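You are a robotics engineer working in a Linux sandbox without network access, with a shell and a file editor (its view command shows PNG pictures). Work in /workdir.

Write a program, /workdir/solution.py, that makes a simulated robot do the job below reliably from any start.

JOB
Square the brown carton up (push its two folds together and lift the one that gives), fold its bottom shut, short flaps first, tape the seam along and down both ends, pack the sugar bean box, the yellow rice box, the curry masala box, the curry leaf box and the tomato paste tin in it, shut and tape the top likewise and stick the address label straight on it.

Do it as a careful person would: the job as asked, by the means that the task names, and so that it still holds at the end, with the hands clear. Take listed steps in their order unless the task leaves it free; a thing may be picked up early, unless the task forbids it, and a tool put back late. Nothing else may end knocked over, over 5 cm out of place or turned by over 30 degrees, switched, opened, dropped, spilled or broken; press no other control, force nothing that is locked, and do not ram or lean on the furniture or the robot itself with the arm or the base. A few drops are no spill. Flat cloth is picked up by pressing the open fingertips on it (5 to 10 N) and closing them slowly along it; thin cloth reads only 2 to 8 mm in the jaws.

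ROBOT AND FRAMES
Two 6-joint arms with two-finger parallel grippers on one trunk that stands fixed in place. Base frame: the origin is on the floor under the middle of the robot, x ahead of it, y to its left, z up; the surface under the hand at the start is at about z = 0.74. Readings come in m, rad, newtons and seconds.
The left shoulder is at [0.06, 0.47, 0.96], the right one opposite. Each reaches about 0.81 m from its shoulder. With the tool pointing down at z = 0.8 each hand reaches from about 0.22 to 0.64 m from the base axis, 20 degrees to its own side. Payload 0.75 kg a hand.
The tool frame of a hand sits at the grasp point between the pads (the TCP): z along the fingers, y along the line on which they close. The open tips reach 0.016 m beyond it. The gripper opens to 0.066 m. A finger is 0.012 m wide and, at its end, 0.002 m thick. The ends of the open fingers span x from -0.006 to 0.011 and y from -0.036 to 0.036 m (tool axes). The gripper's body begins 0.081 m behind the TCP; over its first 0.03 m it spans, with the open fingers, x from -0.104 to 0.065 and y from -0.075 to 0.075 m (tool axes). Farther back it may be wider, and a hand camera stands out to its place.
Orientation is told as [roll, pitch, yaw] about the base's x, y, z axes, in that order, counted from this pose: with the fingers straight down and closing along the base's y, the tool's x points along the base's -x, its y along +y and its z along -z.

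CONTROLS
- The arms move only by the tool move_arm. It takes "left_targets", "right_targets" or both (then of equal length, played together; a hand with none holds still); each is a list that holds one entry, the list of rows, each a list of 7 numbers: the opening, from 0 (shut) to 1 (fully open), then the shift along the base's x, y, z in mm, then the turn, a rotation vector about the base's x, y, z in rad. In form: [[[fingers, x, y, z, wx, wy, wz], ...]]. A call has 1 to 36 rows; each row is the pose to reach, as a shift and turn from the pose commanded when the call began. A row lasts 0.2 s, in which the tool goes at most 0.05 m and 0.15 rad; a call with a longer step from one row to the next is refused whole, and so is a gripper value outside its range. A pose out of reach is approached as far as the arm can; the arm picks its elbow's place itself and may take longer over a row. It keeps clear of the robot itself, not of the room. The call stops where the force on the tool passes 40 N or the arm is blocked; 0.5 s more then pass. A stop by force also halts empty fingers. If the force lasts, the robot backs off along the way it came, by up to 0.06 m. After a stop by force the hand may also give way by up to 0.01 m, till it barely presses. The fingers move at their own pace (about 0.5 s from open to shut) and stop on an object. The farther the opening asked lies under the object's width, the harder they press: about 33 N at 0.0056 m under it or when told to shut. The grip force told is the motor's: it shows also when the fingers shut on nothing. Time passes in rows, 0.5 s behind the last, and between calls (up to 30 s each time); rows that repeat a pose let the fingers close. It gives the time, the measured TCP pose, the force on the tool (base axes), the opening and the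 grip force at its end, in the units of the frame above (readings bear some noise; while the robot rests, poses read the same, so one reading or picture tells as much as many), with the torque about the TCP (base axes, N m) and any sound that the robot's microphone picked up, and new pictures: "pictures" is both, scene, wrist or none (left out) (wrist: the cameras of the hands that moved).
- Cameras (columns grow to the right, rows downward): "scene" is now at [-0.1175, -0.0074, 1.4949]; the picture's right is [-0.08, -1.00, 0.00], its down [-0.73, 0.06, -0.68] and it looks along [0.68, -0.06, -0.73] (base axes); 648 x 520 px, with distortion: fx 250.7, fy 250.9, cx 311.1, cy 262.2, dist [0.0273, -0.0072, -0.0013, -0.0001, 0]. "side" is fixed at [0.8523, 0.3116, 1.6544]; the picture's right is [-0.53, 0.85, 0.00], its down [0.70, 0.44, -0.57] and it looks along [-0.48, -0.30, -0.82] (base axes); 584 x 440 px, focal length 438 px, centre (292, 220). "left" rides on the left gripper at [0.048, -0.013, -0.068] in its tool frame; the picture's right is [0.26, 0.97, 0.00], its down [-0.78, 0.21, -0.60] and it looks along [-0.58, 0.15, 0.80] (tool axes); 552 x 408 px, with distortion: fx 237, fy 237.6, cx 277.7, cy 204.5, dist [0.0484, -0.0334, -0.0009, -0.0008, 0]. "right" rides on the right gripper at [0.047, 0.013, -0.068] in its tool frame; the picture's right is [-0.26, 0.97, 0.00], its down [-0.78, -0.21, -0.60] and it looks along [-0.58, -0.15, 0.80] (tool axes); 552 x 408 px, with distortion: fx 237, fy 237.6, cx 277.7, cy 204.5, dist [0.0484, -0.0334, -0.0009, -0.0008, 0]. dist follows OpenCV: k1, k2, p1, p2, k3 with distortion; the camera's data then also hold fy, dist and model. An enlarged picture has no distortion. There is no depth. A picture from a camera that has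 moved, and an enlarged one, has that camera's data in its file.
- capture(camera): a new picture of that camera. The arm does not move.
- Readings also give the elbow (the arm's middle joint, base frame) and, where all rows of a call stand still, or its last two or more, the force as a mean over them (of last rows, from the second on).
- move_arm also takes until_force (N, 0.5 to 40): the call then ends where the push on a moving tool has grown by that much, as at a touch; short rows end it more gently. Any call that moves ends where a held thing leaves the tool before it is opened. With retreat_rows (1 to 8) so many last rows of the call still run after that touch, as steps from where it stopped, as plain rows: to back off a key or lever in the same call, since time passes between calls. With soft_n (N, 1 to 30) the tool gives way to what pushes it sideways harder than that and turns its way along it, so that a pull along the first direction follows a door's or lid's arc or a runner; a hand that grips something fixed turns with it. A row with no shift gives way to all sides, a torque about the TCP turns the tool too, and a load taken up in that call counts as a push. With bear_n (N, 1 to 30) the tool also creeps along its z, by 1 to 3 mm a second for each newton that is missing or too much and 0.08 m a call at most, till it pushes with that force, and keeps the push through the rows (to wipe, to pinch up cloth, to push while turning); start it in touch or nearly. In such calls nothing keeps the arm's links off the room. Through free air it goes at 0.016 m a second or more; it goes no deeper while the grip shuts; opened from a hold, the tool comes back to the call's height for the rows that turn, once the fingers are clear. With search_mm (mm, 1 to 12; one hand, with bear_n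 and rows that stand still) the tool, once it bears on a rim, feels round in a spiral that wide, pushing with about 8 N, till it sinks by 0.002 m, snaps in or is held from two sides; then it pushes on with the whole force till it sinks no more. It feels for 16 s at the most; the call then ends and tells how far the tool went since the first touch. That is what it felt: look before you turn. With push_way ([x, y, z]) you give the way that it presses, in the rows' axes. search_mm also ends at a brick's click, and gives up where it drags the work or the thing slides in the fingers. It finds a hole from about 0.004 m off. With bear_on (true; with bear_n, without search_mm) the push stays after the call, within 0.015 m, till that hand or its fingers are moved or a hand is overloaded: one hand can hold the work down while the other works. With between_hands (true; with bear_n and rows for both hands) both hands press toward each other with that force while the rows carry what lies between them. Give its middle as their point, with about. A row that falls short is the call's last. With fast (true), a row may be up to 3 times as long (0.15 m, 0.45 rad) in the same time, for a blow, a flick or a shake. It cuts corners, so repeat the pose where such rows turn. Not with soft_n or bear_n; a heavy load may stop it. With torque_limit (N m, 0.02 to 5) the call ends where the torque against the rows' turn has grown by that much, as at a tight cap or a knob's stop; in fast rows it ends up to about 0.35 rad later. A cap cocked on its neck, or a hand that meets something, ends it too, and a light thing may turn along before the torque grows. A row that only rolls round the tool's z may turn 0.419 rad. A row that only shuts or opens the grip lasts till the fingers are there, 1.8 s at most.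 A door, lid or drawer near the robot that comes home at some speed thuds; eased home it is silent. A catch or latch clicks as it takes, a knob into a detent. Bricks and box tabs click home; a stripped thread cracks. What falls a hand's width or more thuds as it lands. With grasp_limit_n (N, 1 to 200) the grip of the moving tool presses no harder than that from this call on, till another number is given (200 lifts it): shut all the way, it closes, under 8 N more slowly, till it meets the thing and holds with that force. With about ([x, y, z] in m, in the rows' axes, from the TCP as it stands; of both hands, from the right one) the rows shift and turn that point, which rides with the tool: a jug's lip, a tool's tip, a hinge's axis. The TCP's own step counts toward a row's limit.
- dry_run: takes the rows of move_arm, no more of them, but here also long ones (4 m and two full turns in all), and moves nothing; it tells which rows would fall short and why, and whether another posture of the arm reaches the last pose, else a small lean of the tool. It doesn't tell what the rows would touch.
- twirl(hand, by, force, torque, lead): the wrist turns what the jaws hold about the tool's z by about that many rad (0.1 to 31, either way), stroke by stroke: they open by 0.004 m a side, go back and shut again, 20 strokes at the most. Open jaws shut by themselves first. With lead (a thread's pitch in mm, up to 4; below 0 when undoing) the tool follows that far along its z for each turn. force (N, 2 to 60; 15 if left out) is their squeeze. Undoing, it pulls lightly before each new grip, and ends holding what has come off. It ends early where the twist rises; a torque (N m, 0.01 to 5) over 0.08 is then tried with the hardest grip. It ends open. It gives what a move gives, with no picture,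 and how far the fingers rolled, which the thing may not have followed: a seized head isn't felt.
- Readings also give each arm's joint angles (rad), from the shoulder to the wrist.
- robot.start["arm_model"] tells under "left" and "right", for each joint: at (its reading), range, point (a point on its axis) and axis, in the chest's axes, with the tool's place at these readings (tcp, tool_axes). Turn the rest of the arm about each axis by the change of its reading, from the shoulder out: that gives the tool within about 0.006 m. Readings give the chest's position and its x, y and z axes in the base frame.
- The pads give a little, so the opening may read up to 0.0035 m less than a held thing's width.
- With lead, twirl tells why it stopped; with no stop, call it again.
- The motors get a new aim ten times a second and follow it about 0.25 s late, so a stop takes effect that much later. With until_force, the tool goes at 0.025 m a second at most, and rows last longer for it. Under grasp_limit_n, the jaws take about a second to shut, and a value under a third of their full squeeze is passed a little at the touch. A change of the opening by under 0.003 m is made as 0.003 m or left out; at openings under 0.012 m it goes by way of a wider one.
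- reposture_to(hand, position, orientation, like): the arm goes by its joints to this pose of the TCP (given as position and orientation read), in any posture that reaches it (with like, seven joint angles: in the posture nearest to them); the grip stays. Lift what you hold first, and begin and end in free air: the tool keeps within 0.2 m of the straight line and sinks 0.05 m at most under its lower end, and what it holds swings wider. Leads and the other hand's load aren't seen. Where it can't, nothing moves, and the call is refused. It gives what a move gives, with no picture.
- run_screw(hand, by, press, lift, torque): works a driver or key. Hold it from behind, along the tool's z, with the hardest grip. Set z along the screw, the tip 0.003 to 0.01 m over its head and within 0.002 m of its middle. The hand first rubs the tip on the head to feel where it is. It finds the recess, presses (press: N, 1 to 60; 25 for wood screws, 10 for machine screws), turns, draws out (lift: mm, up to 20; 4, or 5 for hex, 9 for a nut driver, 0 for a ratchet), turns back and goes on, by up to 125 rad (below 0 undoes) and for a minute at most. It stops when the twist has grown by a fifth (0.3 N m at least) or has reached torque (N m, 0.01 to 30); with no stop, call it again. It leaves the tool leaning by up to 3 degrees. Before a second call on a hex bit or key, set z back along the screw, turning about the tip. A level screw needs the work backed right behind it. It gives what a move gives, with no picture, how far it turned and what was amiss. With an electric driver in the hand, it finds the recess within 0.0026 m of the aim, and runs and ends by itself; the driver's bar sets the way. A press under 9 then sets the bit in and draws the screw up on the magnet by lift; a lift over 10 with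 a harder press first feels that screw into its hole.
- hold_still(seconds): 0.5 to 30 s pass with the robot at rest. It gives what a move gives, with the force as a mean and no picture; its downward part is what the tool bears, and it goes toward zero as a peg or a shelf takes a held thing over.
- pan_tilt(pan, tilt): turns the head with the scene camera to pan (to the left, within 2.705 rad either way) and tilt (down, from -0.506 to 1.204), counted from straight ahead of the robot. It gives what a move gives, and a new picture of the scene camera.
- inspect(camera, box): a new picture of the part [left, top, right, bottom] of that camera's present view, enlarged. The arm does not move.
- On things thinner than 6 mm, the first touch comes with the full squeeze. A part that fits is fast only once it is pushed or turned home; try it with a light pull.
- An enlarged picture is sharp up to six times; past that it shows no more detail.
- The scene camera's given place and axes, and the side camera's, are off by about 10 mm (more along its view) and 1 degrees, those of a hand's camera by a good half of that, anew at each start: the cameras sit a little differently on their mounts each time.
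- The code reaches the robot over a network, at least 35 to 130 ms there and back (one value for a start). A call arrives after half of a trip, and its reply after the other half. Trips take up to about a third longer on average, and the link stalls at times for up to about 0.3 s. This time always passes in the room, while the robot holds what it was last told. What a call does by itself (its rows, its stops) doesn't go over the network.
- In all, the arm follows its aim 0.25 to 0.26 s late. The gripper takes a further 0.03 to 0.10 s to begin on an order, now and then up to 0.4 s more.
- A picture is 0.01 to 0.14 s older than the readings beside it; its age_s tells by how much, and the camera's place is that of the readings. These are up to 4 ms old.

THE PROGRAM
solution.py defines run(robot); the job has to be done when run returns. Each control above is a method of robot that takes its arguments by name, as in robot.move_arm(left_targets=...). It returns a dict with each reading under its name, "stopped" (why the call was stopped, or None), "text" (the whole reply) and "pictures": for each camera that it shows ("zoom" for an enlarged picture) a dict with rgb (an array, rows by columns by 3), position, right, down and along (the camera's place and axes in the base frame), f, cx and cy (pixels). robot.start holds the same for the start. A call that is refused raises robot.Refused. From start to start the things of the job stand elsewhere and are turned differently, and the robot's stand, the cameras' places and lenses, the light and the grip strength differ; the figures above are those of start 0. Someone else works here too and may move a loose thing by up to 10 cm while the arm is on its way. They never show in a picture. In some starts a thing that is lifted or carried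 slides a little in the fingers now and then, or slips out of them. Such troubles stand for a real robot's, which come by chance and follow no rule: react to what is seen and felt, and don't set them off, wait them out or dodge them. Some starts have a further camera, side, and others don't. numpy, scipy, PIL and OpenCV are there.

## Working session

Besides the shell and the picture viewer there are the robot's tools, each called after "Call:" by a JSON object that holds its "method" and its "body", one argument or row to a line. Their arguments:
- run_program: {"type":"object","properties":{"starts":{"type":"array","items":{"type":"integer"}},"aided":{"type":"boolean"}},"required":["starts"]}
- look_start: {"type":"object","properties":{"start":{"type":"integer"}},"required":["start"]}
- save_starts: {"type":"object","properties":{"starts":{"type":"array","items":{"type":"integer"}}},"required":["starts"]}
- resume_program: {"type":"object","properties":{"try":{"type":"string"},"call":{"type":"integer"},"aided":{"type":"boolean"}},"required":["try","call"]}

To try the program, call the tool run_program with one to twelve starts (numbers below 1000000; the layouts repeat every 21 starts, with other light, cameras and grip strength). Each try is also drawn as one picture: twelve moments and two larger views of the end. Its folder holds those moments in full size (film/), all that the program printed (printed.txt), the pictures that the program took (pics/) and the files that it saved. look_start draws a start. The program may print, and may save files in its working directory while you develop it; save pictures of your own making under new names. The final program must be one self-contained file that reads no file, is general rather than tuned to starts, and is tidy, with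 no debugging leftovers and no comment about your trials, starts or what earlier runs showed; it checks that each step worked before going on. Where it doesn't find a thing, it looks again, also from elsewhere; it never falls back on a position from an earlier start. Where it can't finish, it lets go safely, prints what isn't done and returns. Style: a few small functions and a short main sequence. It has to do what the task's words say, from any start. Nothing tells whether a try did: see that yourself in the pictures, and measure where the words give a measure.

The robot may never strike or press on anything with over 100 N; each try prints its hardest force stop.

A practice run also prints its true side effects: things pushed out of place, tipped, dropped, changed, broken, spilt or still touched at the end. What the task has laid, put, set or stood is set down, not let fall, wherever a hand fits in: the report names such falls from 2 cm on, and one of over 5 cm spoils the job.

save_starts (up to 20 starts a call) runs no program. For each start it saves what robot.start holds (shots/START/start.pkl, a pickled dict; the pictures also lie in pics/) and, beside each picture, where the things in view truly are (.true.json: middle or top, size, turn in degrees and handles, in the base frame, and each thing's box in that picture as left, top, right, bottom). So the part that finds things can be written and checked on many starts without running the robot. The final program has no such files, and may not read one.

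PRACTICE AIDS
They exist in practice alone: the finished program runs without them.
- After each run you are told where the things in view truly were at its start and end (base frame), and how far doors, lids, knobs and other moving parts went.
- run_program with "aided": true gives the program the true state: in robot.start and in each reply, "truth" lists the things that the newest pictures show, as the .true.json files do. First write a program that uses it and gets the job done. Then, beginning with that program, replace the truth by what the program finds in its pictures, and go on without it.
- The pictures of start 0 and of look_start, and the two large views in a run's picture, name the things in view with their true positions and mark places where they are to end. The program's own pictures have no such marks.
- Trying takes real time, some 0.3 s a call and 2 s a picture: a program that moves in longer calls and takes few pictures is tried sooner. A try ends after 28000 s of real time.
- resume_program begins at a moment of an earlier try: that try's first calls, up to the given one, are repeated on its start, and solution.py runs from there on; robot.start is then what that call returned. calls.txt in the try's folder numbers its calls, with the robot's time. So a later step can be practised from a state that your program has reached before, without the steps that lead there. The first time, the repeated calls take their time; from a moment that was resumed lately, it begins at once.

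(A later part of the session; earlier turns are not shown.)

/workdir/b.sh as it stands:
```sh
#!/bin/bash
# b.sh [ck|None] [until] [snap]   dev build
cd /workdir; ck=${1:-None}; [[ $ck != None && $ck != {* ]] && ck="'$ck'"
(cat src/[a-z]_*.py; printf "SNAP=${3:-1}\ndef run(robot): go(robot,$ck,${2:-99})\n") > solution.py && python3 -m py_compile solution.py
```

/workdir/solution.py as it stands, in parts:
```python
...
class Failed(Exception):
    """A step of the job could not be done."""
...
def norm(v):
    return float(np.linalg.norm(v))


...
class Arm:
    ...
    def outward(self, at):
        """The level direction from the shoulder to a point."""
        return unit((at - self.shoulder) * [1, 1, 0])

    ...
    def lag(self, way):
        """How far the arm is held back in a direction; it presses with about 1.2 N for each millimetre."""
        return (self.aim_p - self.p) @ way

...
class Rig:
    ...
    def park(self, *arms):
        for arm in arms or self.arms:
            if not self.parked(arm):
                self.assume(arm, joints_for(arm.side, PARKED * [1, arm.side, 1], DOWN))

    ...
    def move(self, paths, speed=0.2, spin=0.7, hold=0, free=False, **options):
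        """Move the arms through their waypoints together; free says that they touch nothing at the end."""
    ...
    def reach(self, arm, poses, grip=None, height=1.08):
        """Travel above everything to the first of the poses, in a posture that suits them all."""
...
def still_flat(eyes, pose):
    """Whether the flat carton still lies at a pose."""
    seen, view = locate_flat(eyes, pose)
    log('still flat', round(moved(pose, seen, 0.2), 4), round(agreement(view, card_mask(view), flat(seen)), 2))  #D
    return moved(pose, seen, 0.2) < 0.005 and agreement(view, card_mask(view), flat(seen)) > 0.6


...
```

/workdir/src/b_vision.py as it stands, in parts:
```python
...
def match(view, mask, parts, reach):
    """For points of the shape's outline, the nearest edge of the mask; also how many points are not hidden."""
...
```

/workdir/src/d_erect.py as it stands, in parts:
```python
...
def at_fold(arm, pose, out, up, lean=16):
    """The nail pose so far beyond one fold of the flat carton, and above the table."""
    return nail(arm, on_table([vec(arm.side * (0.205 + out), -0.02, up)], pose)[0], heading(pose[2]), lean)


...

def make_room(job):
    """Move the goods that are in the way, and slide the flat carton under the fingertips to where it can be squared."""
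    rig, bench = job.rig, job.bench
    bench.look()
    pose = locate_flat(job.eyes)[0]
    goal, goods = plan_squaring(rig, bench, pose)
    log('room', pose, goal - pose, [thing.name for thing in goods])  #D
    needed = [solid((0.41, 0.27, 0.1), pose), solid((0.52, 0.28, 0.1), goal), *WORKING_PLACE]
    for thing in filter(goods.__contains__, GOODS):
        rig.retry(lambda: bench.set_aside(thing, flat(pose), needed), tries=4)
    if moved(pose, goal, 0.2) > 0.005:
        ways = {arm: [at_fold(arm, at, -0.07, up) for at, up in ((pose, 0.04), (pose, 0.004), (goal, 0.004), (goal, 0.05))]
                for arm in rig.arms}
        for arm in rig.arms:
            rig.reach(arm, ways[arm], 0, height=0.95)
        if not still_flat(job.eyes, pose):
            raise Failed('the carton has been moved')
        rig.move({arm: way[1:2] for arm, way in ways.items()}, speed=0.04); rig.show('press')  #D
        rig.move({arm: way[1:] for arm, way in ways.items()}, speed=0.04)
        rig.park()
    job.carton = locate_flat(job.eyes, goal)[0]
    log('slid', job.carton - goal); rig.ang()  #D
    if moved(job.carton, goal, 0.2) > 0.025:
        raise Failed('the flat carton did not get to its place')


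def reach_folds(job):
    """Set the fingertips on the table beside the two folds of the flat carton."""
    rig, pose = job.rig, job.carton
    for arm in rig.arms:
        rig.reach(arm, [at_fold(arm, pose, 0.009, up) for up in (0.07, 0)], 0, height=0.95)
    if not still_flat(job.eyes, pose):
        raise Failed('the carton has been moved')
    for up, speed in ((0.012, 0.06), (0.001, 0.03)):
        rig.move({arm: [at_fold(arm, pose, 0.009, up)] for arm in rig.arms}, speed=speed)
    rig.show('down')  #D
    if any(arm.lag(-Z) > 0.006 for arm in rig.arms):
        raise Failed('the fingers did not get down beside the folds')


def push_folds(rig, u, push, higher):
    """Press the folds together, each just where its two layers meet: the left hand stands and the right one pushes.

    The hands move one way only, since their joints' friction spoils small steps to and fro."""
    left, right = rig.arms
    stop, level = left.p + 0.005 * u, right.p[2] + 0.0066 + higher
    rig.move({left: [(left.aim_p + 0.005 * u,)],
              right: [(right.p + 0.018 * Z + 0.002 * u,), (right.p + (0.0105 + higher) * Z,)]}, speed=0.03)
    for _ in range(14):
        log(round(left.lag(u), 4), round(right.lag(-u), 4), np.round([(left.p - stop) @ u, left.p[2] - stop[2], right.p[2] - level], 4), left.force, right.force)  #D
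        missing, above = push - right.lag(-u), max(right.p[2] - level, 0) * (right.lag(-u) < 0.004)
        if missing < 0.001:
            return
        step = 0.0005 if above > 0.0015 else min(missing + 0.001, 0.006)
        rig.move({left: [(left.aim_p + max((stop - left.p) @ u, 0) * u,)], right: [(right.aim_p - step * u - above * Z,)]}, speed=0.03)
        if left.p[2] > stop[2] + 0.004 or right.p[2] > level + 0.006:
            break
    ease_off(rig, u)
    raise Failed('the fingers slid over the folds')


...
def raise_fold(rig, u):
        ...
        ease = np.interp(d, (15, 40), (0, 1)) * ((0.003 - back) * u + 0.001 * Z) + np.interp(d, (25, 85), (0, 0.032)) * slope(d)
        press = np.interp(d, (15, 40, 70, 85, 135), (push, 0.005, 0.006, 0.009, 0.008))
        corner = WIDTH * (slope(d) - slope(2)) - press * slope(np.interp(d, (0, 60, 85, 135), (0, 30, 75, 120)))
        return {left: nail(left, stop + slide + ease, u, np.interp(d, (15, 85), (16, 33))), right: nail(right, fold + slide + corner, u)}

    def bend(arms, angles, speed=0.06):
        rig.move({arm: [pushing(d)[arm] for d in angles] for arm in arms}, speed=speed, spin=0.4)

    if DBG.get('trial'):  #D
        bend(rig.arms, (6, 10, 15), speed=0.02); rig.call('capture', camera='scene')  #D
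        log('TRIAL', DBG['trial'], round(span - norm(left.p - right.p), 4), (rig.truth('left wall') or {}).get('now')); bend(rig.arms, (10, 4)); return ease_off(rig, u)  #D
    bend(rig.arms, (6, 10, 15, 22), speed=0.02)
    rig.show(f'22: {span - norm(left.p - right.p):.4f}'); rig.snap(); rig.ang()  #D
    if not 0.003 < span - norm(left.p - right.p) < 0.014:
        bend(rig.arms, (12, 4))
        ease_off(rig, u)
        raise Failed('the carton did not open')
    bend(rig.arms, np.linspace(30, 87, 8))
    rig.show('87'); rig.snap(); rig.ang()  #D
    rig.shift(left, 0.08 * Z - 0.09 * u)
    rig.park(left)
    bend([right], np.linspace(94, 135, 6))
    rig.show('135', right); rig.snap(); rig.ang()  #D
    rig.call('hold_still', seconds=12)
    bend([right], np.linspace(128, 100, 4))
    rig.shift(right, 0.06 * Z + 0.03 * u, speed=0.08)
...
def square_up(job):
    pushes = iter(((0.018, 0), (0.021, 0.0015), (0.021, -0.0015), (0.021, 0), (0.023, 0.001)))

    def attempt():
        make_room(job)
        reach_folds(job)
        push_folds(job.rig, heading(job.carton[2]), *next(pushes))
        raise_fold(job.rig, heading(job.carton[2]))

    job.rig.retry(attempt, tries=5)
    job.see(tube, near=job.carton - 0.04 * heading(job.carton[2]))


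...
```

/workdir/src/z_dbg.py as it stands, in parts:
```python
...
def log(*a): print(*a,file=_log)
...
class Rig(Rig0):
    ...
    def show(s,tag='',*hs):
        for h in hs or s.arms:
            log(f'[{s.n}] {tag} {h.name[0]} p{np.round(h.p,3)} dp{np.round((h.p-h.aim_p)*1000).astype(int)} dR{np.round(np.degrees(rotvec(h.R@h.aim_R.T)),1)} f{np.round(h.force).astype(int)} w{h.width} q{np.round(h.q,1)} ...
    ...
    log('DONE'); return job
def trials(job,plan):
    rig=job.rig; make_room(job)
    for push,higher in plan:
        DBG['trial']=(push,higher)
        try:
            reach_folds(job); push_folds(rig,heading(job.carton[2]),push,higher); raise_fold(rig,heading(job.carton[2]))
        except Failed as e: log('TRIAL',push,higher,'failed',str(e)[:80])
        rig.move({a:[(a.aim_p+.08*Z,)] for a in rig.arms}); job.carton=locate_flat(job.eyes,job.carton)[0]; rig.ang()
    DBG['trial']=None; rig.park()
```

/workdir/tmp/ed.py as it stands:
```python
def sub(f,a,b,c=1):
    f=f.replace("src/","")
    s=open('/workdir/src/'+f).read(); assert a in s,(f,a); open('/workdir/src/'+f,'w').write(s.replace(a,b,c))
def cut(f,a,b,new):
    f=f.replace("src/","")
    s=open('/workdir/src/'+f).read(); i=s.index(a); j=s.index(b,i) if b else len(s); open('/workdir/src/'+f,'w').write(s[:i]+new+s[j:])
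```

```bash
cd /workdir && python3 - <<'E'
import sys; sys.path.insert(0,'tmp')
from ed import *
f='d_erect.py'
sub(f,"""        ways = {arm: [at_fold(arm, at, -0.07, up) for at, up in ((pose, 0.04), (pose, 0.004), (goal, 0.004), (goal, 0.05))]
                for arm in rig.arms}
        for arm in rig.arms:
            rig.reach(arm, ways[arm], 0, height=0.95)
        if not still_flat(job.eyes, pose):
            raise Failed('the carton has been moved')
        rig.move({arm: way[1:2] for arm, way in ways.items()}, speed=0.04); rig.show('press')  #D
        rig.move({arm: way[1:] for arm, way in ways.items()}, speed=0.04)
        rig.park()
""","""        slide_flat(job, pose, goal)
""")
sub(f,'''def make_room(job):
    """Move the goods that are in the way, and slide the flat carton under the fingertips to where it can be squared."""
''','''def touch_down(job, pose, out, up):
    """Set both hands down on or beside the flat carton; slanting towards the shoulder keeps the joints' friction low."""
    rig = job.rig
    ends = {arm: at_fold(arm, pose, out, up) for arm in rig.arms}
    ways = {arm: [(p + rise * Z + 0.008 * arm.outward(p), R) for rise in (0.07, 0.011)] for arm, (p, R) in ends.items()}
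    for arm in rig.arms:
        rig.reach(arm, ways[arm] + [ends[arm]], 0, height=0.95)
    if not still_flat(job.eyes, pose):
        raise Failed('the carton has been moved')
    rig.move({arm: way[1:] for arm, way in ways.items()}, speed=0.06)
    rig.move({arm: [end] for arm, end in ends.items()}, speed=0.02)
    rig.show('down')  #D
    if any(arm.lag(-Z) > 0.009 for arm in rig.arms):
        raise Failed('the fingers did not get down to the carton')


def slide_flat(job, pose, goal):
    """Press lightly on the flat carton with both hands and slide it along the table."""
    rig = job.rig
    touch_down(job, pose, -0.07, 0.011)
    rig.move({arm: [at_fold(arm, at, -0.07, 0.006 + arm.lag(-Z)) for at in (pose, goal)] for arm in rig.arms}, speed=0.04)
    rig.show('slid')  #D
    rig.move({arm: [(arm.p + 0.05 * Z,)] for arm in rig.arms}, speed=0.06)
    rig.park()


def make_room(job):
    """Move the goods that are in the way, and bring the flat carton to where it can be squared."""
''')
cut(f,'def reach_folds(job):','def push_folds','')
sub(f,"        reach_folds(job)\n","        touch_down(job, job.carton, 0.01, 0.001)\n")
sub(f,"""    stop, level = left.p + 0.005 * u, right.p[2] + 0.0066 + higher
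    rig.move({left: [(left.aim_p + 0.005 * u,)],
              right: [(right.p + 0.018 * Z + 0.002 * u,), (right.p + (0.0105 + higher) * Z,)]}, speed=0.03)
""","""    stop, level = left.p - 0.002 * u, right.p[2] + height
    rig.move({right: [(right.p + (height + 0.011) * Z + 0.002 * u,), (right.p + (height + 0.004) * Z,)]}, speed=0.03)
""")
sub(f,"def push_folds(rig, u, push, higher):","def push_folds(rig, u, push, height):")
sub(f,"for _ in range(14):\n        log(round(left.lag","for _ in range(16):\n        log(round(left.lag")
sub(f,"((0.018, 0), (0.021, 0.0015), (0.021, -0.0015), (0.021, 0), (0.023, 0.001))","((0.018, 0.0083), (0.02, 0.0095), (0.02, 0.007), (0.021, 0.0083), (0.022, 0.0105))")
sub(f,"""    bend(rig.arms, (6, 10, 15, 22), speed=0.02)
    rig.show(f'22:""","""    bend(rig.arms, (6, 10, 15, 22, 28), speed=0.02)
    rig.show(f'28:""")
sub(f,"if not 0.003 < span - norm(left.p - right.p) < 0.014:\n        bend(rig.arms, (12, 4))","if not 0.004 < span - norm(left.p - right.p) < 0.02:\n        bend(rig.arms, (20, 12, 4))")
sub(f,"np.linspace(30, 87, 8)","np.linspace(35, 87, 8)")
cut(f,"    if DBG.get('trial'):","    bend(rig.arms, (6, 10, 15, 22, 28)","")
cut('z_dbg.py',"def trials(job,plan):",None,"")
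E
./b.sh None 1 0 && grep -c "touch_down" solution.py && cat src/g_pack.py
```

```text
3


# ---------------------------------------------------------------- packing

HAND = np.concatenate([lattice((-0.035, 0.035), (-0.075, 0.075), (-0.105, -0.07)),
                       lattice((-0.104, -0.04), (-0.022, 0.022), (-0.13, -0.081)),
                       lattice((0.035, 0.065), (-0.025, 0.025), (-0.1, -0.06)),
                       lattice((-0.035, 0.035), (-0.035, 0.035), (-0.22, -0.11), step=0.03)])
FEEDER = [block((-0.036, 0.085), (-0.06, 0.06), (0, 0.075)), block((-0.057, 0), (-0.038, 0.038), (0.073, 0.077))]
GUN = [block((-0.066, 0.07), (-0.012, 0.012), (0, 0.044)), block((0.06, 0.245), (-0.048, -0.005), (0, 0.055))] + [
    block((-0.055, 0.055), (-0.023, 0.023), (0, 0.054)) @ rot(Z, a) + vec(0.124, 0.027, 0) for a in (0, 45, 90, 135)]
WORKING_PLACE = np.array([solid((0.33, 0.25, 0.1), vec(0.354, -0.024, WORKING_YAW)), solid((0.26, 0.29, 0.1), vec(0.32, -0.025, 0))])
FLOOR = 0.0075
SLOTS = {SUGAR: (0.058, -0.005, 0, 0), RICE: (-0.012, -0.008, 0, 0.011), MASALA: (0.06, -0.003, 0.042, 0),
         LEAF: (-0.01, 0.026, 0.042, 0.014), TIN: (-0.012, -0.046, 0.042, 0.016)}


def hand_points(opening):
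    """Points that fill the hand, in its tool axes."""
    fingers = [block((-0.001 - 0.4 * d, 0.005, 0.011 + 0.2 * d), (opening / 2, opening / 2 + 0.003 + 0.4 * d), (TIP - d,))
               for d in np.arange(0, 0.08, 0.007)]
    return np.concatenate([HAND] + [finger * [1, side, 1] for finger in fingers for side in (1, -1)])


def filling(thing, pose):
    """Points that fill a thing on the table."""
    length, width, height = thing.size
    if thing.round:
        return drum(*pose[:2], width / 2, TABLE + np.linspace(0, height, 4))
    return on_table([lattice((-length / 2, length / 2), (-width / 2, width / 2), (0, height))], pose)[0]


def clearance(points, solids):
    """Least distance of points from blocks; below zero inside one."""
    edges = solids[:, [4, 2, 1]] - solids[:, :1]
    size = np.linalg.norm(edges, axis=2)
    out = np.abs((points - solids.mean(1)[:, None]) @ (edges / size[..., None]).transpose(0, 2, 1)) - size[:, None] / 2
    return (np.linalg.norm(np.maximum(out, 0), axis=2) + np.minimum(out.max(2), 0)).min()


def free_way(arm, options, solids, opening, first):
    """(room, poses) of a way down to one of the options: (cost, position, axes, held points in the tool's axes)."""
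    hand = hand_points(opening)
    slopes = [0 * X] + [s * heading(a) for s in (0.15, 0.4) for a in np.arange(8) * np.pi / 4]

    def room_at(p, R, points):
        return clearance(p + points @ R.T, solids) if arm.margin(joints_for(arm.side, p, R)) > 0.07 else -1

    ranked = sorted(((min(room_at(p, R, hand), 0.01), cost, p, R, held) for cost, p, R, held in options), key=lambda o: o[1] - o[0])
    best = (-0.02, -1, None)
    for room, cost, p, R, held in ranked[:20]:
        start, points = p - first * R[:, 2], np.r_[hand, held]
        inward = np.cross(arm.outward(p), Z)
        for lean, slope in itertools.product((0, 12, 24), slopes):
            way, least = [], room
            for t in np.linspace(0, 1, 13)[1:]:
                if least - cost > best[0] + 0.0005:
                    way.append((start + t * (0.975 - start[2]) * (Z + slope), rot(inward, lean * t) @ R))
                    least = min(least, room_at(*way[-1], points))
            if least - cost > best[0] + 0.0005:
                best = (least - cost, least, [way[-1], (start, R), (p, R)])
    return best[1:]


def leaning(yaw, tilt, roll):
    """Tool axes closing across a heading, leant by tilt towards the heading and rolled about it."""
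    a = heading(yaw)
    return rot(a, roll) @ tool(-Z - np.tan(np.radians(tilt)) * a, np.cross(a, Z))


def plan_grasp(rig, thing, pose, solids):
    """(room, way down, arm) for the better hand."""
    options, points = [], filling(thing, pose)
    for yaw, tilt, roll, off in itertools.product(pose[2] + np.radians(range(0, 360, 30 if thing.round else 180)), (10, 2, 18, 26),
                                                  range(-24, 25, 6), (0,) if thing.round else (0, 0.012, -0.012)):
        level = max(0.45 * thing.size[2], 0.004 + 0.036 * np.sin(np.radians(abs(roll))))
        p, R = by_tip(vec(*pose[:2], TABLE + level) + off * heading(yaw), leaning(yaw, tilt, roll))
        options.append((0.0001 * abs(tilt - 10) + 0.00001 * roll ** 2 + 0.2 * abs(off), p, R, (points - p) @ R))
    return max(((*free_way(arm, options, solids, JAWS, 0.55 * thing.size[2] + 0.011), arm) for arm in rig.arms), key=lambda plan: plan[0])


def plan_drop(arm, thing, held, slot, box, solids):
    """(room, way down) to set a held thing crosswise on a point in the carton."""
    options = []
    for way, tilt, roll, off in itertools.product((1, -1), (-4, 3, 10, 17), range(-20, 21, 4), (0, 0.005, -0.005, 0.01, -0.01)):
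        R = leaning(box.pose[2] + way * np.pi / 2, tilt, roll)
        points = held @ R.T
        p = slot + off * box.w - vec(*points.mean(0)[:2], points[:, 2].min())
        options.append((0.3 * (np.ptp(points[:, 2]) - thing.size[2]) + 0.3 * abs(off), p, R, held))
    return free_way(arm, options, solids, min(thing.size[1] + 0.01, JAWS), 0)


class Bench:
    """What lies on the table besides the carton, and the moves that carry the goods."""

    def __init__(self, rig, eyes, gun):
        self.rig, self.eyes, self.gun = rig, eyes, gun
        self.goods, self.label = {}, vec(0.58, 0.28, 0)

    def look(self):
        self.gun.seek()
        self.seek_label()
        for thing in GOODS:
            self.seek(thing)

    def seek_label(self):
        self.label = self.eyes.seek(LABEL.name, find_label, 0.25, [vec(*self.label[:2], TABLE + FEEDER_TOP)], PLACES)

    def seek(self, thing):
        last = [vec(*self.goods[thing][:2], TABLE)] if thing in self.goods else []
        self.goods[thing] = self.eyes.seek(thing.name, thing.find, 0.25, last, PLACES)
        return self.goods[thing]

    def solids(self, parts, without):
        return np.array([*parts, STAND, *on_table(FEEDER, self.label), *on_table(GUN, self.gun.pose),
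                         *(solid(thing.size, pose) for thing, pose in self.goods.items() if thing is not without)])

    def pick(self, thing, parts):
        """Take a thing off the table; gives the arm, the way it took, and the thing's points in the tool's axes."""
        rig, pose = self.rig, self.seek(thing)
        room, way, arm = plan_grasp(rig, thing, pose, self.solids(parts, thing))
        log(thing.name, pose, arm.name, round(room, 4))  #D
        if room < 0.001:
            raise Failed(f'there is no room to grip the {thing.name}')
        rig.go(arm, grip=1.0, grasp_limit_n=200)
        rig.sweep(arm, joints_for(arm.side, *way[0]))
        rig.go(arm, *way[1], speed=0.1, free=True)
        view = self.eyes.hand(arm)
        seen = thing.track(view, pose)
        rig.keep(view, 'hand', pose=pose, name=thing.name); log('  seen', seen, round(thing.dbg, 2)); rig.thing(thing.name)  #D
        if seen is None or moved(pose, seen, 0.06) > 0.012:
            rig.go(arm, *way[0])
            raise Failed(f'the {thing.name} was not where it had been seen')
        spin = about_z(seen[2] - pose[2])
        way = [(vec(*seen[:2], 0) + spin @ (p - vec(*pose[:2], 0)), spin @ R) for p, R in way]
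        rig.go(arm, *way[1], speed=0.05)
        rig.settle(arm)
        rig.go(arm, *way[2], speed=0.05)
        rig.show('down', arm)  #D
        if arm.lag(-Z) < 0.007:
            rig.go(arm, grip=0, hold=5, grasp_limit_n=12)
        held = (filling(thing, seen) - arm.p) @ arm.R
        if not arm.holds(thing.size[1]):
            rig.move({arm: [(None, None, 1.0)] * 3 + way[1::-1]}, grasp_limit_n=200)
            raise Failed(f'the {thing.name} was not gripped')
        rig.move({arm: way[1::-1]}, speed=0.1)
        dbg_held(rig, arm, thing, held)  #D
        return arm, way, held

    def lay(self, arm, thing, way, slide=0 * X):
        """Set the held thing down by a way, after sliding it along just above its place."""
        rig, (p, R) = self.rig, way[-1]
        rig.sweep(arm, joints_for(arm.side, *way[0]))
        dbg_held(rig, arm, thing)  #D
        if not arm.holds(thing.size[1]):
            raise Failed(f'the {thing.name} slipped')
        rig.go(arm, p + 0.007 * Z, R, speed=0.08, free=True)
        rig.settle(arm)
        rig.move({arm: [(p + slide + 0.005 * Z,), (p + slide - 0.001 * Z,)]}, speed=0.03)
        rig.show('set', arm); dbg_held(rig, arm, thing)  #D
        if not arm.holds(thing.size[1]) or arm.lag(-Z) > 0.02:
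            raise Failed(f'the {thing.name} did not get to its place')
        rig.go(arm, grip=min((thing.size[1] + 0.009) / JAWS, 1), hold=3, grasp_limit_n=200)
        rig.move({arm: [(p + slide + 0.03 * Z,), way[0]]}, speed=0.08)
        rig.park(arm)

    def set_aside(self, thing, parts, needed):
        """Move a thing to free room on the table, out of the blocks of room that are needed."""
        arm, way, held = self.pick(thing, parts)
        pose, (p, R), solids = self.goods[thing], way[-1], self.solids(needed, thing)
        points = p + np.r_[hand_points(JAWS), held] @ R.T
        outermost = max(-arm.side * at[1] for at in (*self.goods.values(), self.gun.pose - 0.12 * Y))
        shifts = [vec(x - pose[0], -arm.side * y - pose[1], 0)
                  for x in np.arange(0.3, 0.6, 0.02) for y in np.arange(0.2, max(outermost + 0.02, 0.43), 0.02)]
        shift = max((d for d in shifts if all(arm.margin(joints_for(arm.side, p + d + up * Z, R)) > 0.1 for up in (0, 0.2))),
                    key=lambda d: min(clearance(points + d, solids), 0.03) - 0.02 * norm(d), default=0 * X)
        self.lay(arm, thing, [(p + shift + 0.2 * Z, R), (p + shift, R)])
        self.goods[thing] = pose + shift


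def put_in(job, thing):
    bench, (along, across, up, slide) = job.bench, SLOTS[thing]
    job.see(opened, (-35, -35))
    box, parts = Box(job.carton, FLOOR), opened(job.carton)
    arm, way_back, held = bench.pick(thing, parts)
    room, way = plan_drop(arm, thing, held, box.at(along, across, up), box, np.array(parts))
    log('drop', round(room, 4))  #D
    try:
        if room < -0.003:
            raise Failed(f'there is no room to put the {thing.name} in')
        bench.lay(arm, thing, way, slide * box.m)
    except Failed:
        if arm.holds(thing.size[1]):
            job.rig.shift(arm, max(way_back[0][0][2] - arm.p[2], 0) * Z, speed=0.08)
            bench.lay(arm, thing, way_back)
        raise
    del bench.goods[thing]


def pack(job):
    for thing in GOODS:
        job.rig.retry(lambda: put_in(job, thing), tries=5)
    dbg_packed(job)  #D
```

```bash
cd /workdir && python3 - <<'E'
import sys; sys.path.insert(0,'tmp')
from ed import *
f='d_erect.py'
sub(f,"touch_down(job, pose, -0.07, 0.011)","touch_down(job, pose, -0.07, 0.013)")
sub(f,"0.006 + arm.lag(-Z)","0.008 + arm.lag(-Z)")
sub(f,"arm.lag(-Z) > 0.009 for","arm.lag(-Z) > 0.0065 for")
E
L=runs/074_start9/log.txt; n=$(grep -n "folding the short" $L | head -1 | cut -d: -f1); sed -n "$n,\$p" $L | cut -c1-150 | head -75
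```

```text
checkpoint 242 folding the short bottom flaps 344 cpu 11
see upturned [ 0.3588 -0.0439] [158.3  90.3   0.1] 0.81 
[243]  fbf=0 ftf=-1 kbf=0 kw=92 lbf=87 rbf=93 rw=88 ([0.321, -0.122, 0.876], -22.0, 90)
[248] held fbf=85 ftf=0 kbf=81 kw=92 lbf=90 lw=88 rbf=93 rw=88 ([0.322, -0.121, 0.876], -22.0, 90)
[248]  l p[ 0.375 -0.005  0.95 ] dp[-1 -5  9] dR[-1.3 -0.2  0.2] f[ 2 -4  8] w0.0 q[0.8 0.6 1.2 0.7 1.1 1.7]
[248]  r p[ 0.344 -0.084  0.949] dp[2 3 8] dR[ 1.1 -1.1 -0.3] f[2 4 8] w0.0 q[0.9 0.1 2.  0.5 0.4 2.4]
see upturned [ 0.3601 -0.0411] [157.6  90.4  54.8] 0.89 
[253]  fbf=52 ftf=1 kbf=49 kw=92 lbf=89 rbf=93 rtf=-0 ([0.321, -0.12, 0.876], -22.0, 90)
[257] hold l p[ 0.283 -0.012  0.944] dp[ 1 -3 16] dR[-1.8 -1.2  0.2] f[-3 -2 22] w0.0654 q[ 1.2  0.5  1.3 -0.2  1.1 -2.2]
gun at hand [ 0.3271 -0.3987 -0.2946] [ 0.3271 -0.3984 -0.295 ] 1.0
[263] gun [[0.416, -0.407, 0.769], -16.0, 0]
[265] pinch r p[ 0.366 -0.411  0.763] dp[ 1 -1  0] dR[-0.2 -0.3 -0.3] f[-4 -1  3] w0.0218 q[ 0.5  0.4  2.6 -2.3  0.7 -0.1]
gun [-5.5 -0.2  1. ] [-0.1 -2.4 -0. ] 0.36
gun [2.4 0.5 1.2] [0.1 0.8 0. ] 0.67
  273 (-0.016, -0.046, 3) [-1.  1. -4.] [-8. 11.  0.] 
  274 (0.014, -0.046, 3) [-16.  -2.  -3.] [-10.   9.  -1.] 
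  275 (0.014, -0.012, 3) [-15.  -3.  -1.] [  2. -10. -10.] 
  276 (0.011, 0.001, 5) [-8.  0. -0.] [-3.  0. -6.] 
  277 (0.013, 0.007, 8) [-5.  2.  2.] [-6. 10.  2.] 
  278 (0.03, -0.003, 10) [-3.  5. 11.] [-4.  8.  4.] r
  279 (0.08, -0.006, 10) [-7.  6. 15.] [-4.  8.  6.] rr
  283 (0.16, -0.006, 15) [-5.  8. 15.] [-1.  6.  4.] rr
  284 (0.23, -0.006, 25) [-8.  8. 15.] [-2. -5. -0.] rr
  287 (0.255, -0.004, 25) [-0.  4.  4.] [-2. -7. -7.] r
  288 (0.27, -0.004, 30) [3. 3. 2.] [-3. -5. -7.] 
  289 (0.274, -0.008, 45) [2. 3. 2.] [-5. -6. -6.] 
  290 (0.266, -0.016, 58) [3. 2. 1.] [-6. -7. -5.] 
  291 (0.248, -0.016, 58) [ 3.  2. -3.] [ 7.  8. -4.] 
  292 (0.229, -0.018, 58) [10.  2. -5.] [10.  7. -4.] 
  293 (0.229, -0.035, 58) [10.  3. -2.] [ 5.  1. -2.] 
  294 (0.229, -0.058, 57) [10.  4. -2.] [ 5.  0. -0.] 
  295 (0.23, -0.058, 50) [ 8.  4. -3.] [ 8.  7. -4.] 
  296 (0.231, -0.058, 44) [12.  5. -0.] [ 7.  7. -3.] 
  297 (0.234, -0.058, 38) [13.  7.  2.] [ 9.  7. -1.] 
  298 (0.238, -0.058, 32) [15.  7.  4.] [10.  8.  1.] 
  299 (0.29, -0.045, 35) [2. 2. 1.] [-5. -7. -6.] 
  300 (0.31, 0.03, 50) [2. 1. 0.] [-3. -3. -5.] 
[301]  text: ['heard: snap']
[309] gun [[0.418, -0.411, 0.77], -19.0, 2]
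[309] down r p[ 0.363 -0.413  0.764] dp[-2 -3 -3] dR[-0.4  0.3 -0. ] f[  2   1 -10] w0.0221 q[ 0.6  0.5  2.7 -2.3  0.9  0. ]
see upturned [ 0.3605 -0.0427] [157.6  92.4  87.7] 0.89 
[314]  fbf=90 ftf=2 kbf=90 kw=92 lbf=90 rbf=93 rw=88 ([0.321, -0.122, 0.876], -22.0, 90)
tape 1 [0.11, -0.0, -0.01, -0.01, -0.0, -0.01, 0.02]
tape -1 [0.03, -0.0, 0.01, 0.0, 0.01, 0.0, -0.0]
[319] TROUBLE the tape does not run down both ends tape_shut:1443 check_tape:1425
[319]  l p[0.331 0.42  1.05 ] dp[1 0 0] dR[-0.   0.1  0.2] f[1 0 0] w0.066 q[ 0.2 -0.3  1.9  0.   1.5  0.2]
[319]  r p[ 0.334 -0.417  1.047] dp[ 4  3 -3] dR[ 0.1  0.5 -0.3] f[6 1 1] w0.053 q[ 0.2 -0.3  1.9  0.   1.5  0.2]
[320]  fbf=90 ftf=2 kbf=90 kw=92 lbf=90 rbf=93 rw=88 ([0.321, -0.122, 0.876], -22.0, 90)
see upturned [ 0.363  -0.0443] [157.6  91.1  56. ] 0.8 
[321]  fbf=90 ftf=2 kbf=90 kw=92 lbf=90 rbf=93 rw=88 ([0.321, -0.122, 0.876], -22.0, 90)
[328] held fbf=90 kbf=90 ktf=-0 kw=92 lbf=90 lw=88 rbf=93 rw=88 ([0.321, -0.121, 0.876], -22.0, 90)
[328]  l p[ 0.38  -0.002  0.942] dp[ 0 -1  1] dR[-0.5  0.4  0.2] f[1 1 8] w0.0 q[0.8 0.6 1.2 0.7 1.1 1.7]
[328]  r p[ 0.347 -0.085  0.944] dp[1 2 3] dR[ 0.5 -0.3 -0.1] f[ 1  1 11] w0.0 q[0.8 0.1 2.  0.5 0.4 2.4]
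see upturned [ 0.3635 -0.0437] [157.6  91.   56.8] 0.8 
[333]  fbf=90 ftf=2 kbf=90 kw=92 lbf=90 rbf=93 rw=88 ([0.321, -0.121, 0.876], -22.0, 90)
[337] hold l p[ 0.285 -0.014  0.944] dp[ 0 -3 16] dR[-1.3 -1.  -0.1] f[-4 -1 22] w0.066 q[ 1.2  0.5  1.3 -0.2  1.1 -2.2]
gun at hand [ 0.3291 -0.3996 -0.3338] [ 0.3294 -0.3987 -0.342 ] 1.0
[343] gun [[0.417, -0.412, 0.769], -19.0, 0]
[345] pinch r p[ 0.368 -0.412  0.763] dp[2 0 0] dR[-0.1 -0.3 -0.1] f[-4  0  3] w0.0218 q[ 0.5  0.4  2.6 -2.2  0.7 -0.1]
gun [-5.8 -0.3  1.6] [-0.1 -2.8 -0.1] 0.36
gun [2.3 0.6 1.7] [ 0.   0.8 -0. ] 0.67
  354 (-0.016, -0.046, 3) [-1. -0. -5.] [-7. 10. -2.] 
  355 (0.014, -0.046, 3) [-15.  -5.  -5.] [-7.  7. -5.] 
  356 (0.014, -0.012, 3) [-13.  -6.  -1.] [  2.  -9. -10.] 
  357 (0.011, 0.001, 5) [-8. -1. -2.] [-2. -0. -6.] 
  358 (0.013, 0.007, 8) [-6. -1. -3.] [-8.  9.  2.] 
  359 (0.03, -0.003, 10) [-3.  4. 10.] [-5.  9.  6.] r
  360 (0.08, -0.006, 10) [-5.  4. 14.] [-4.  7.  6.] rr
  364 (0.16, -0.006, 15) [-5.  4. 15.] [-1.  5.  5.] rr
  365 (0.23, -0.006, 25) [-8.  4. 14.] [-3. -6.  0.] rr
  368 (0.255, -0.004, 25) [-7.  3. 11.] [-4. -6. -2.] r
  369 (0.27, -0.004, 30) [ 1. -0.  1.] [-1. -3. -3.] 
  370 (0.274, -0.008, 45) [ 2. -1.  1.] [-3. -4. -5.] 
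  371 (0.266, -0.016, 58) [ 2. -1. -1.] [-7. -6. -5.] 
  372 (0.248, -0.016, 58) [ 4. -1. -6.] [ 8.  8. -5.] 
```

```bash
cd /workdir && L=runs/074_start8/log.txt; n=$(grep -n "gun at hand" $L | head -1 | cut -d: -f1); sed -n "$n,\$p" $L | cut -c1-120 | head -34; for s in 0 3 8 9 11 12; do echo $s $(grep -E "^gun \[" runs/074_start$s/log.txt | sed 's/gun//' | tr -s ' ' | head -6| tr '\n' ';'); done; ls runs/074_start9 | grep -E "gun|wall|tape" | tr '\n' ' '
```

```text
gun at hand [ 0.3393 -0.3689  0.1359] [ 0.3392 -0.368   0.1281] 0.98
[155] gun [[0.42, -0.343, 0.769], 8.0, 0]
[159] pinch r p[ 0.38  -0.363  0.763] dp[1 0 0] dR[ 0.2 -0.3 -0.5] f[-3 -1  4] w0.0218 q[ 0.5  0.4  2.6 -2.8  0.7 -0. ]
gun [ 1.5  0.5 -0.1] [-0.1 -1.5 -0. ] 0.44
gun [ 1.3  0.2 -0.1] [ 0.   0.3 -0.1] 0.55
  166 (-0.016, -0.046, 3) [-0.  1. -2.] [-8. 10. -1.] 
  167 (0.014, -0.046, 3) [-19.  -4.  -0.] [-11.   8.  -1.] r
  168 (0.014, -0.012, 3) [-18.  -5.  -4.] [ 2. -9. -9.] r
  169 (0.011, 0.001, 5) [-7.  1.  4.] [-7.  8. -1.] r
  170 (0.013, 0.007, 8) [-2.  2.  1.] [-8. 10.  2.] 
  171 (0.03, -0.003, 10) [-2.  3. 11.] [-5.  8.  3.] 
  172 (0.08, -0.006, 10) [-6.  4. 13.] [-4.  9.  5.] rr
  176 (0.16, -0.006, 15) [-5.  5. 13.] [-2.  7.  4.] rr
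  177 (0.23, -0.006, 25) [-8.  7. 11.] [-3. -6. -0.] rr
  180 (0.255, -0.004, 25) [ 0.  2. -0.] [-2. -6. -7.] r
  181 (0.27, -0.004, 30) [ 2.  2. -0.] [-3. -6. -8.] 
  182 (0.274, -0.008, 45) [ 2.  2. -2.] [-4. -7. -6.] 
  183 (0.266, -0.016, 58) [ 1.  1. -3.] [-5. -5. -5.] 
  184 (0.248, -0.016, 58) [ 3.  2. -1.] [ 7.  8. -4.] 
  185 (0.229, -0.018, 58) [14.  3. -5.] [10.  8. -4.] r
  186 (0.229, -0.035, 58) [13.  3. -7.] [ 6. -0. -1.] r
  187 (0.229, -0.058, 57) [12.  3. -5.] [ 5.  0. -2.] 
  188 (0.23, -0.058, 50) [10.  2. -4.] [ 7.  7. -5.] 
[189]  text: ['heard: snap']
  189 (0.231, -0.058, 44) [11.  3. -2.] [ 7.  8. -5.] 
  190 (0.234, -0.058, 38) [12.  5.  1.] [ 8.  7. -2.] 
  191 (0.238, -0.058, 32) [13.  6.  4.] [ 8.  6. -1.] 
  192 (0.29, -0.045, 35) [ 1.  2. -2.] [-4. -6. -6.] 
  193 (0.31, 0.03, 50) [ 1.  2. -1.] [-6. -6. -6.] 
[202] gun [[0.422, -0.332, 0.769], 7.0, 0]
[202] down r p[ 0.379 -0.354  0.761] dp[ 1 -1  1] dR[ 0.3 -0.4 -0.5] f[ 2  2 -7] w0.0222 q[ 0.5  0.5  2.7 -2.8  0.9  0. 
see upturned [ 0.3595 -0.0416] [160.4  93.7  88.8] 0.93 
[207]  fbf=89 ftf=2 kw=92 lbf=90 rbf=93 rw=88 ([0.325, -0.123, 0.876], -21.0, 90)
tape 1 [0.3, 0.34, 0.33, 0.31, 0.31, 0.29, 0.02]
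0 [2.9 0.6 1.8] [-0. -2.5 -0. ] 0.42; [ 0.6 -0. -1. ] [ 0.1 0.6 -0.1] 0.7; [3.8 0.9 2.3] [-0.1 -2.3 -0.1] 0.38; [ 1.6 -0.4 -1.9] [ 0.1 1.2 -0.1] 0.81;
3 [-0.3 0.1 0.6] [-0. -0.4 -0. ] 0.34; [ 0.2 0.3 -0.3] [0.1 0.8 0.1] 0.84; [-2.5 0.6 5.2] [-0.1 -7. -0. ] 0.43; [-0.3 0.2 0.5] [0.1 0.9 0.1] 0.82; [0.7 0.7 3.4] [-0.1 -1. 0. ] 0.43; [-0. 0.1 -0.3] [0.1 0.9 0. ] 0.82;
8 [ 1.5 0.5 -0.1] [-0.1 -1.5 -0. ] 0.44; [ 1.3 0.2 -0.1] [ 0. 0.3 -0.1] 0.55; [1.7 0.4 0. ] [-0.1 -1.2 -0. ] 0.41; [ 1.9 0. -1.1] [-0. 0.8 -0.1] 0.75;
9 [-5.5 -0.2 1. ] [-0.1 -2.4 -0. ] 0.36; [2.4 0.5 1.2] [0.1 0.8 0. ] 0.67; [-5.8 -0.3 1.6] [-0.1 -2.8 -0.1] 0.36; [2.3 0.6 1.7] [ 0. 0.8 -0. ] 0.67; [-3.8 -0.3 3.1] [ 0. -2.3 -0.1] 0.29; [4.5 1.2 4.3] [-0. 0.6 -0. ] 0.68;
11 [-2. 0. 0.1] [0.2 6.5 0.2] 0.47; [-0.5 0.1 -0.3] [ 0. -1.6 -0.1] 0.66; [-0.6 0.2 0.5] [0.1 3.7 0.1] 0.44; [-0.4 -0. -0.1] [ 0.2 -1.3 0. ] 0.77; [-2.1 0.2 2. ] [-0.1 0. -0.1] 0.43; [ 1.7 0. -1.3] [0.1 0.4 0.1] 0.81;
12 [0.6 0.6 2.3] [-0.1 -1.9 0. ] 0.44; [ 0.4 -0.1 -0.8] [ 0.1 0.4 -0. ] 0.54; [-1.8 0.4 2.9] [-0.1 -1.9 -0. ] 0.41; [ 0.9 -0.2 -1.1] [ 0.1 0.7 -0.2] 0.66;
gun269.png gun272.png gun349.png gun353.png gun429.png gun432.png tape315.png tape395.png tape474.png v269_gun.pkl v272_gun.pkl v315_tape.pkl v349_gun.pkl v353_gun.pkl v395_tape.pkl v429_gun.pkl v432_gun.pkl v474_tape.pkl wall319f.png wall319n.png wall399f.png wall399n.png wall478f.png wall478n.png 
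```

```bash
cd /workdir && ls runs/074_start8 | grep gun | tr '\n' ' '; python3 - <<'E'
import cv2,numpy as np,glob
a=[cv2.imread(f) for f in ['runs/074_start9/gun269.png','runs/074_start9/gun272.png']+sorted(glob.glob('runs/074_start8/gun*.png'))[:2]]
print([x.shape for x in a])
a=[cv2.resize(x,(560,560)) for x in a]
cv2.imwrite('tmp/m.png',np.vstack([np.hstack(a[:2]),np.hstack(a[2:])]))
E
grep -n "GUN_RED\|GUN_LEVEL" src/*.py | head; sed -n '/^def find_gun/,/^def /p;/^def track_gun/,/^def /p' src/b_vision.py
```

```text
gun163.png gun165.png gun386.png gun390.png v163_gun.pkl v165_gun.pkl v386_gun.pkl v390_gun.pkl [(520, 648, 3), (520, 648, 3), (520, 648, 3), (520, 648, 3)]
src/b_vision.py:335:GUN_LEVEL = 0.029
src/b_vision.py:336:GUN_RED = [block((-0.064, 0.064), (-0.0093, 0.0093), (-0.0147, 0.0147)), drum(0.124, 0.027, 0.0372, (0.024,))]
src/b_vision.py:343:    parts = [part + GUN_LEVEL * Z for part in GUN_RED]
src/b_vision.py:349:    for handle in HANDLE.candidates(view, near, 0.35, GUN_LEVEL - 0.015):
src/e_tape.py:46:            start, end = ((vec(*pose[:2], TABLE + GUN_LEVEL), about_z(pose[2]) @ DOWN) for pose in (self.pose, goal))
src/e_tape.py:62:        origin, axes = vec(*pose[:2], TABLE + GUN_LEVEL), about_z(pose[2])
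src/e_tape.py:103:            return [arm.p + (origin + part @ axes.T) @ arm.R.T for part in GUN_RED]
def track_gun(view, pose):
    """Pose of the lying tape gun near a guess, and the share of its red parts' outline that is found."""
    parts = [part + GUN_LEVEL * Z for part in GUN_RED]
    return fit([view], [view.colour(*RED)], lambda x: on_table(parts, x), pose, vec(0.02, 0.02, 0.2), (0.02, 0.01, 0.005, 0.004))


def find_gun(view, near):
def find_gun(view, near):
    """Pose of the lying tape gun, from its handle and the hub of its roll, or None."""
    for handle in HANDLE.candidates(view, near, 0.35, GUN_LEVEL - 0.015):
        pose, support = max((track_gun(view, handle + vec(0, 0, about)) for about in (0, np.pi)), key=lambda f: f[1])
        if support > 0.5:
            return vec(*pose[:2], wrap(pose[2]))
    return None


def find_label(view, near):
```

View /workdir/tmp/m.png

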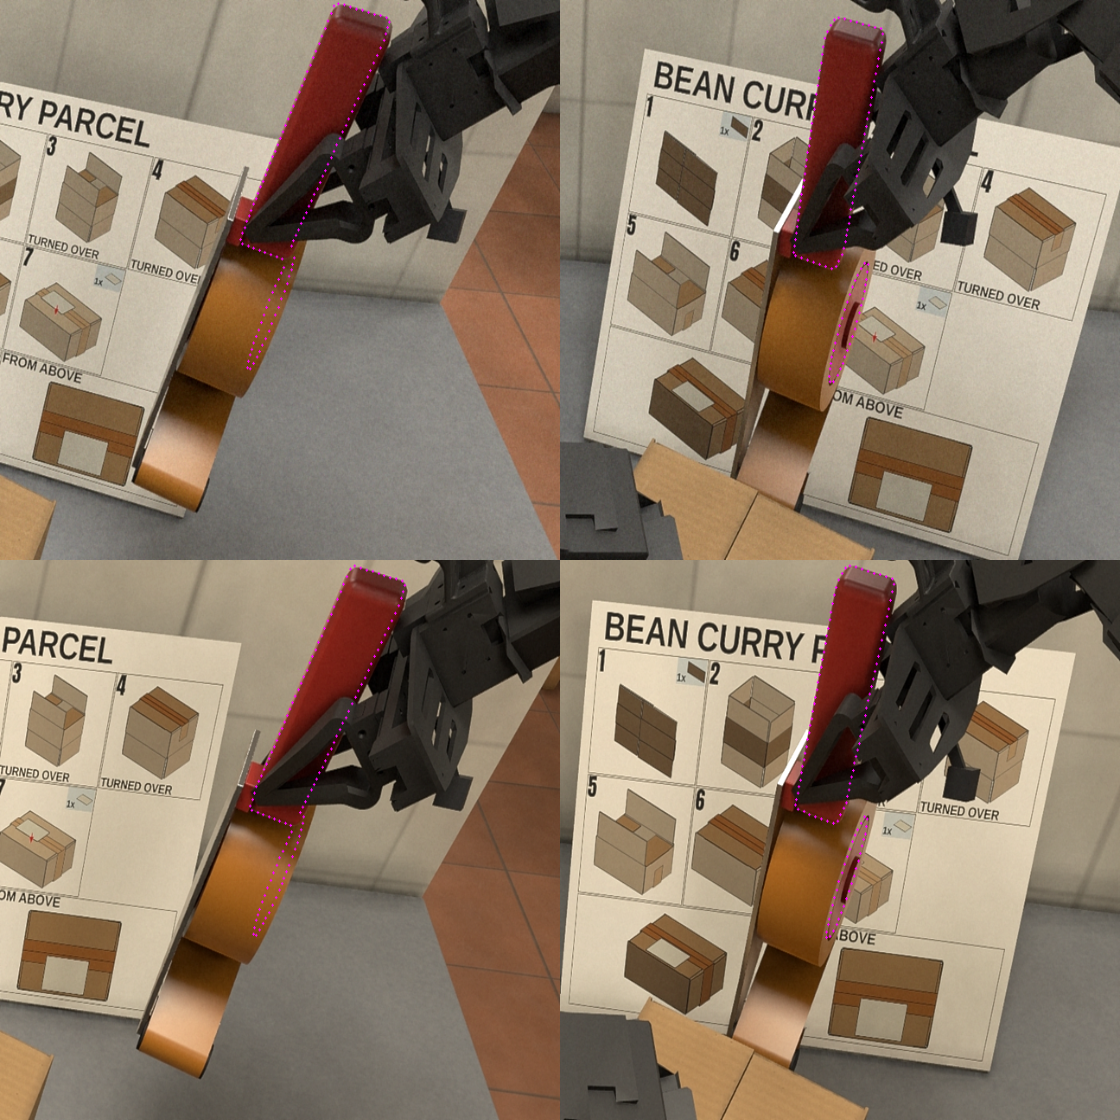

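```bash
cd /workdir && cat > tmp/tapestat.py <<'E'
import re,glob,sys,numpy as np
for f in sorted(g for p in sys.argv[1:] for g in glob.glob(f'runs/{p}*/log.txt')):
    rows=None; out=[]
    for l in open(f):
        m=re.match(r'\s+(\d+) \(([-\d., ]+)\) \[(.*?)\] \[(.*?)\] ?(r*)',l)
        if m:
            pt=eval(m[2]); lag=[int(float(x)) for x in m[3].split()]
            if pt[0]<0: rows=[]; out.append(rows)
            if rows is not None: rows.append((pt,lag,len(m[5])))
        elif rows is not None and 'snap' in l: rows.append('S')
        elif rows is not None and l.startswith('tape '): rows.append(l.split(' ',1)[1].strip())
    for rows in out:
        s=''
        for r in rows:
            if r=='S': s+='S '
            elif isinstance(r,str):
                v=eval(r[r.index('['):]); s+=f' |{sum(x>.06 for x in v)}'
            else:
                pt,lag,n=r
                if pt[0]<0.02 and -0.05<pt[1]<-0.01 and pt[0]>0 or 0.22<pt[0]<0.24 and pt[2]>40: s+=f'{lag[0]}{"r"*n} '
                elif pt[0] in(0.08,0.16): s+=f'^{lag[2]}{"r"*n} '
        print(f.split('/')[1][:12].ljust(12),s)
E
python3 tmp/tapestat.py 07 | head -60
```

```text
070_start1   -19r -19r ^13r ^12rr 15 13r 12 18 S 
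070_start1   -20r -19r ^13r ^12rr 15 14 13 15 S 
070_start2   -16r -16r ^14r ^13rr 13 12r 12 18 S 
070_start2   -20r -19r ^15r ^15rr 14r 12r S 12r S 14 
070_start2   -21r -19r ^15r ^15rr 13r 11r S 11r S 11 
070_start2   -22r -19r ^15r ^15rr 13r 11r S 11r 13 S 
070_start5   -16r -16r ^13rr ^12rr 18r 18r 17 21 S 
070_start5   -21r -21r ^12r ^12rr 16r 15r S 14r S 16 
070_start5   -23r -23r ^12r ^11rrr 13 12 12 12 S 
070_start6   -17r -16r ^14rr ^14rr 15r 14r 13 20 S 
070_start6   -20r -19r ^14r ^14rr 15r S 14rr 14r 18 S 
070_start6   -21 -21r ^14r ^14rr 13 S 12rr 12r 14 S 
070_start6   -21r -20r ^14r ^14rrr 14 14 S 14rr S 14 
071_start1   -17r -16 ^13rr ^12rr 17r S 15rr 15r 14r 19 S  |4
072_start1   -16r -16 ^12rr ^12rr 17r 17 17r S 16r 16 15r 15 18 S  |4
073_start1   -17r -16 ^13r ^12rr 16r 16r S 16r 14 S 14  |7 |7
074_start0   -17r -16r ^13r ^13rr 14r 14r 14 12 13 S  |7 |6
074_start0   -20r -19r ^13rr ^13rr 14r 14r S 14r 12 14 S  |7 |7
074_start11  -21r -19r ^14rr ^15rr 16r 15r 14 12 S 12  |6 |6
074_start11  -22r -21r ^15r ^14r S 15r 14r S 14r 12 S 12 
074_start11  -23r -22r ^15 S ^15 14r 13r S 13r 11 S 10 
074_start12  -19r -19r ^13r ^13rr 16r 14r 14 12 14 S  |6 |6
074_start12  -20r -20r ^13 ^12rr 16r 15r S 14r 12 S 12  |7 |7
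074_start3   -20r -19r ^14rr ^13rr 14r 13r 13 9 9 S  |7 |6
074_start3   -22r -21r S ^13r S 
074_start3   -23r -21r ^14r S ^14 12r 11r S 11r 8 S 7 
074_start3   -23r -21r ^13r S ^14 12r 12r S 12r 10 S 10 
074_start8   -19r -18r ^13rr ^13rr 14r 13r 12 10 S 11  |6 |6
074_start8   -22r -20r ^19r ^18rr 11r 11r S 10r 8 11 S  |7 |7
074_start9   -16 -15 ^15rr ^15rr 10 10 10 8 12 S  |1 |0
074_start9   -15 -13 ^14rr ^15rr 12r 13 13 11 15 S  |7 |0
074_start9   -15 -14 ^13r ^12rr 13r 13 13 13 18 S  |7 |0
```

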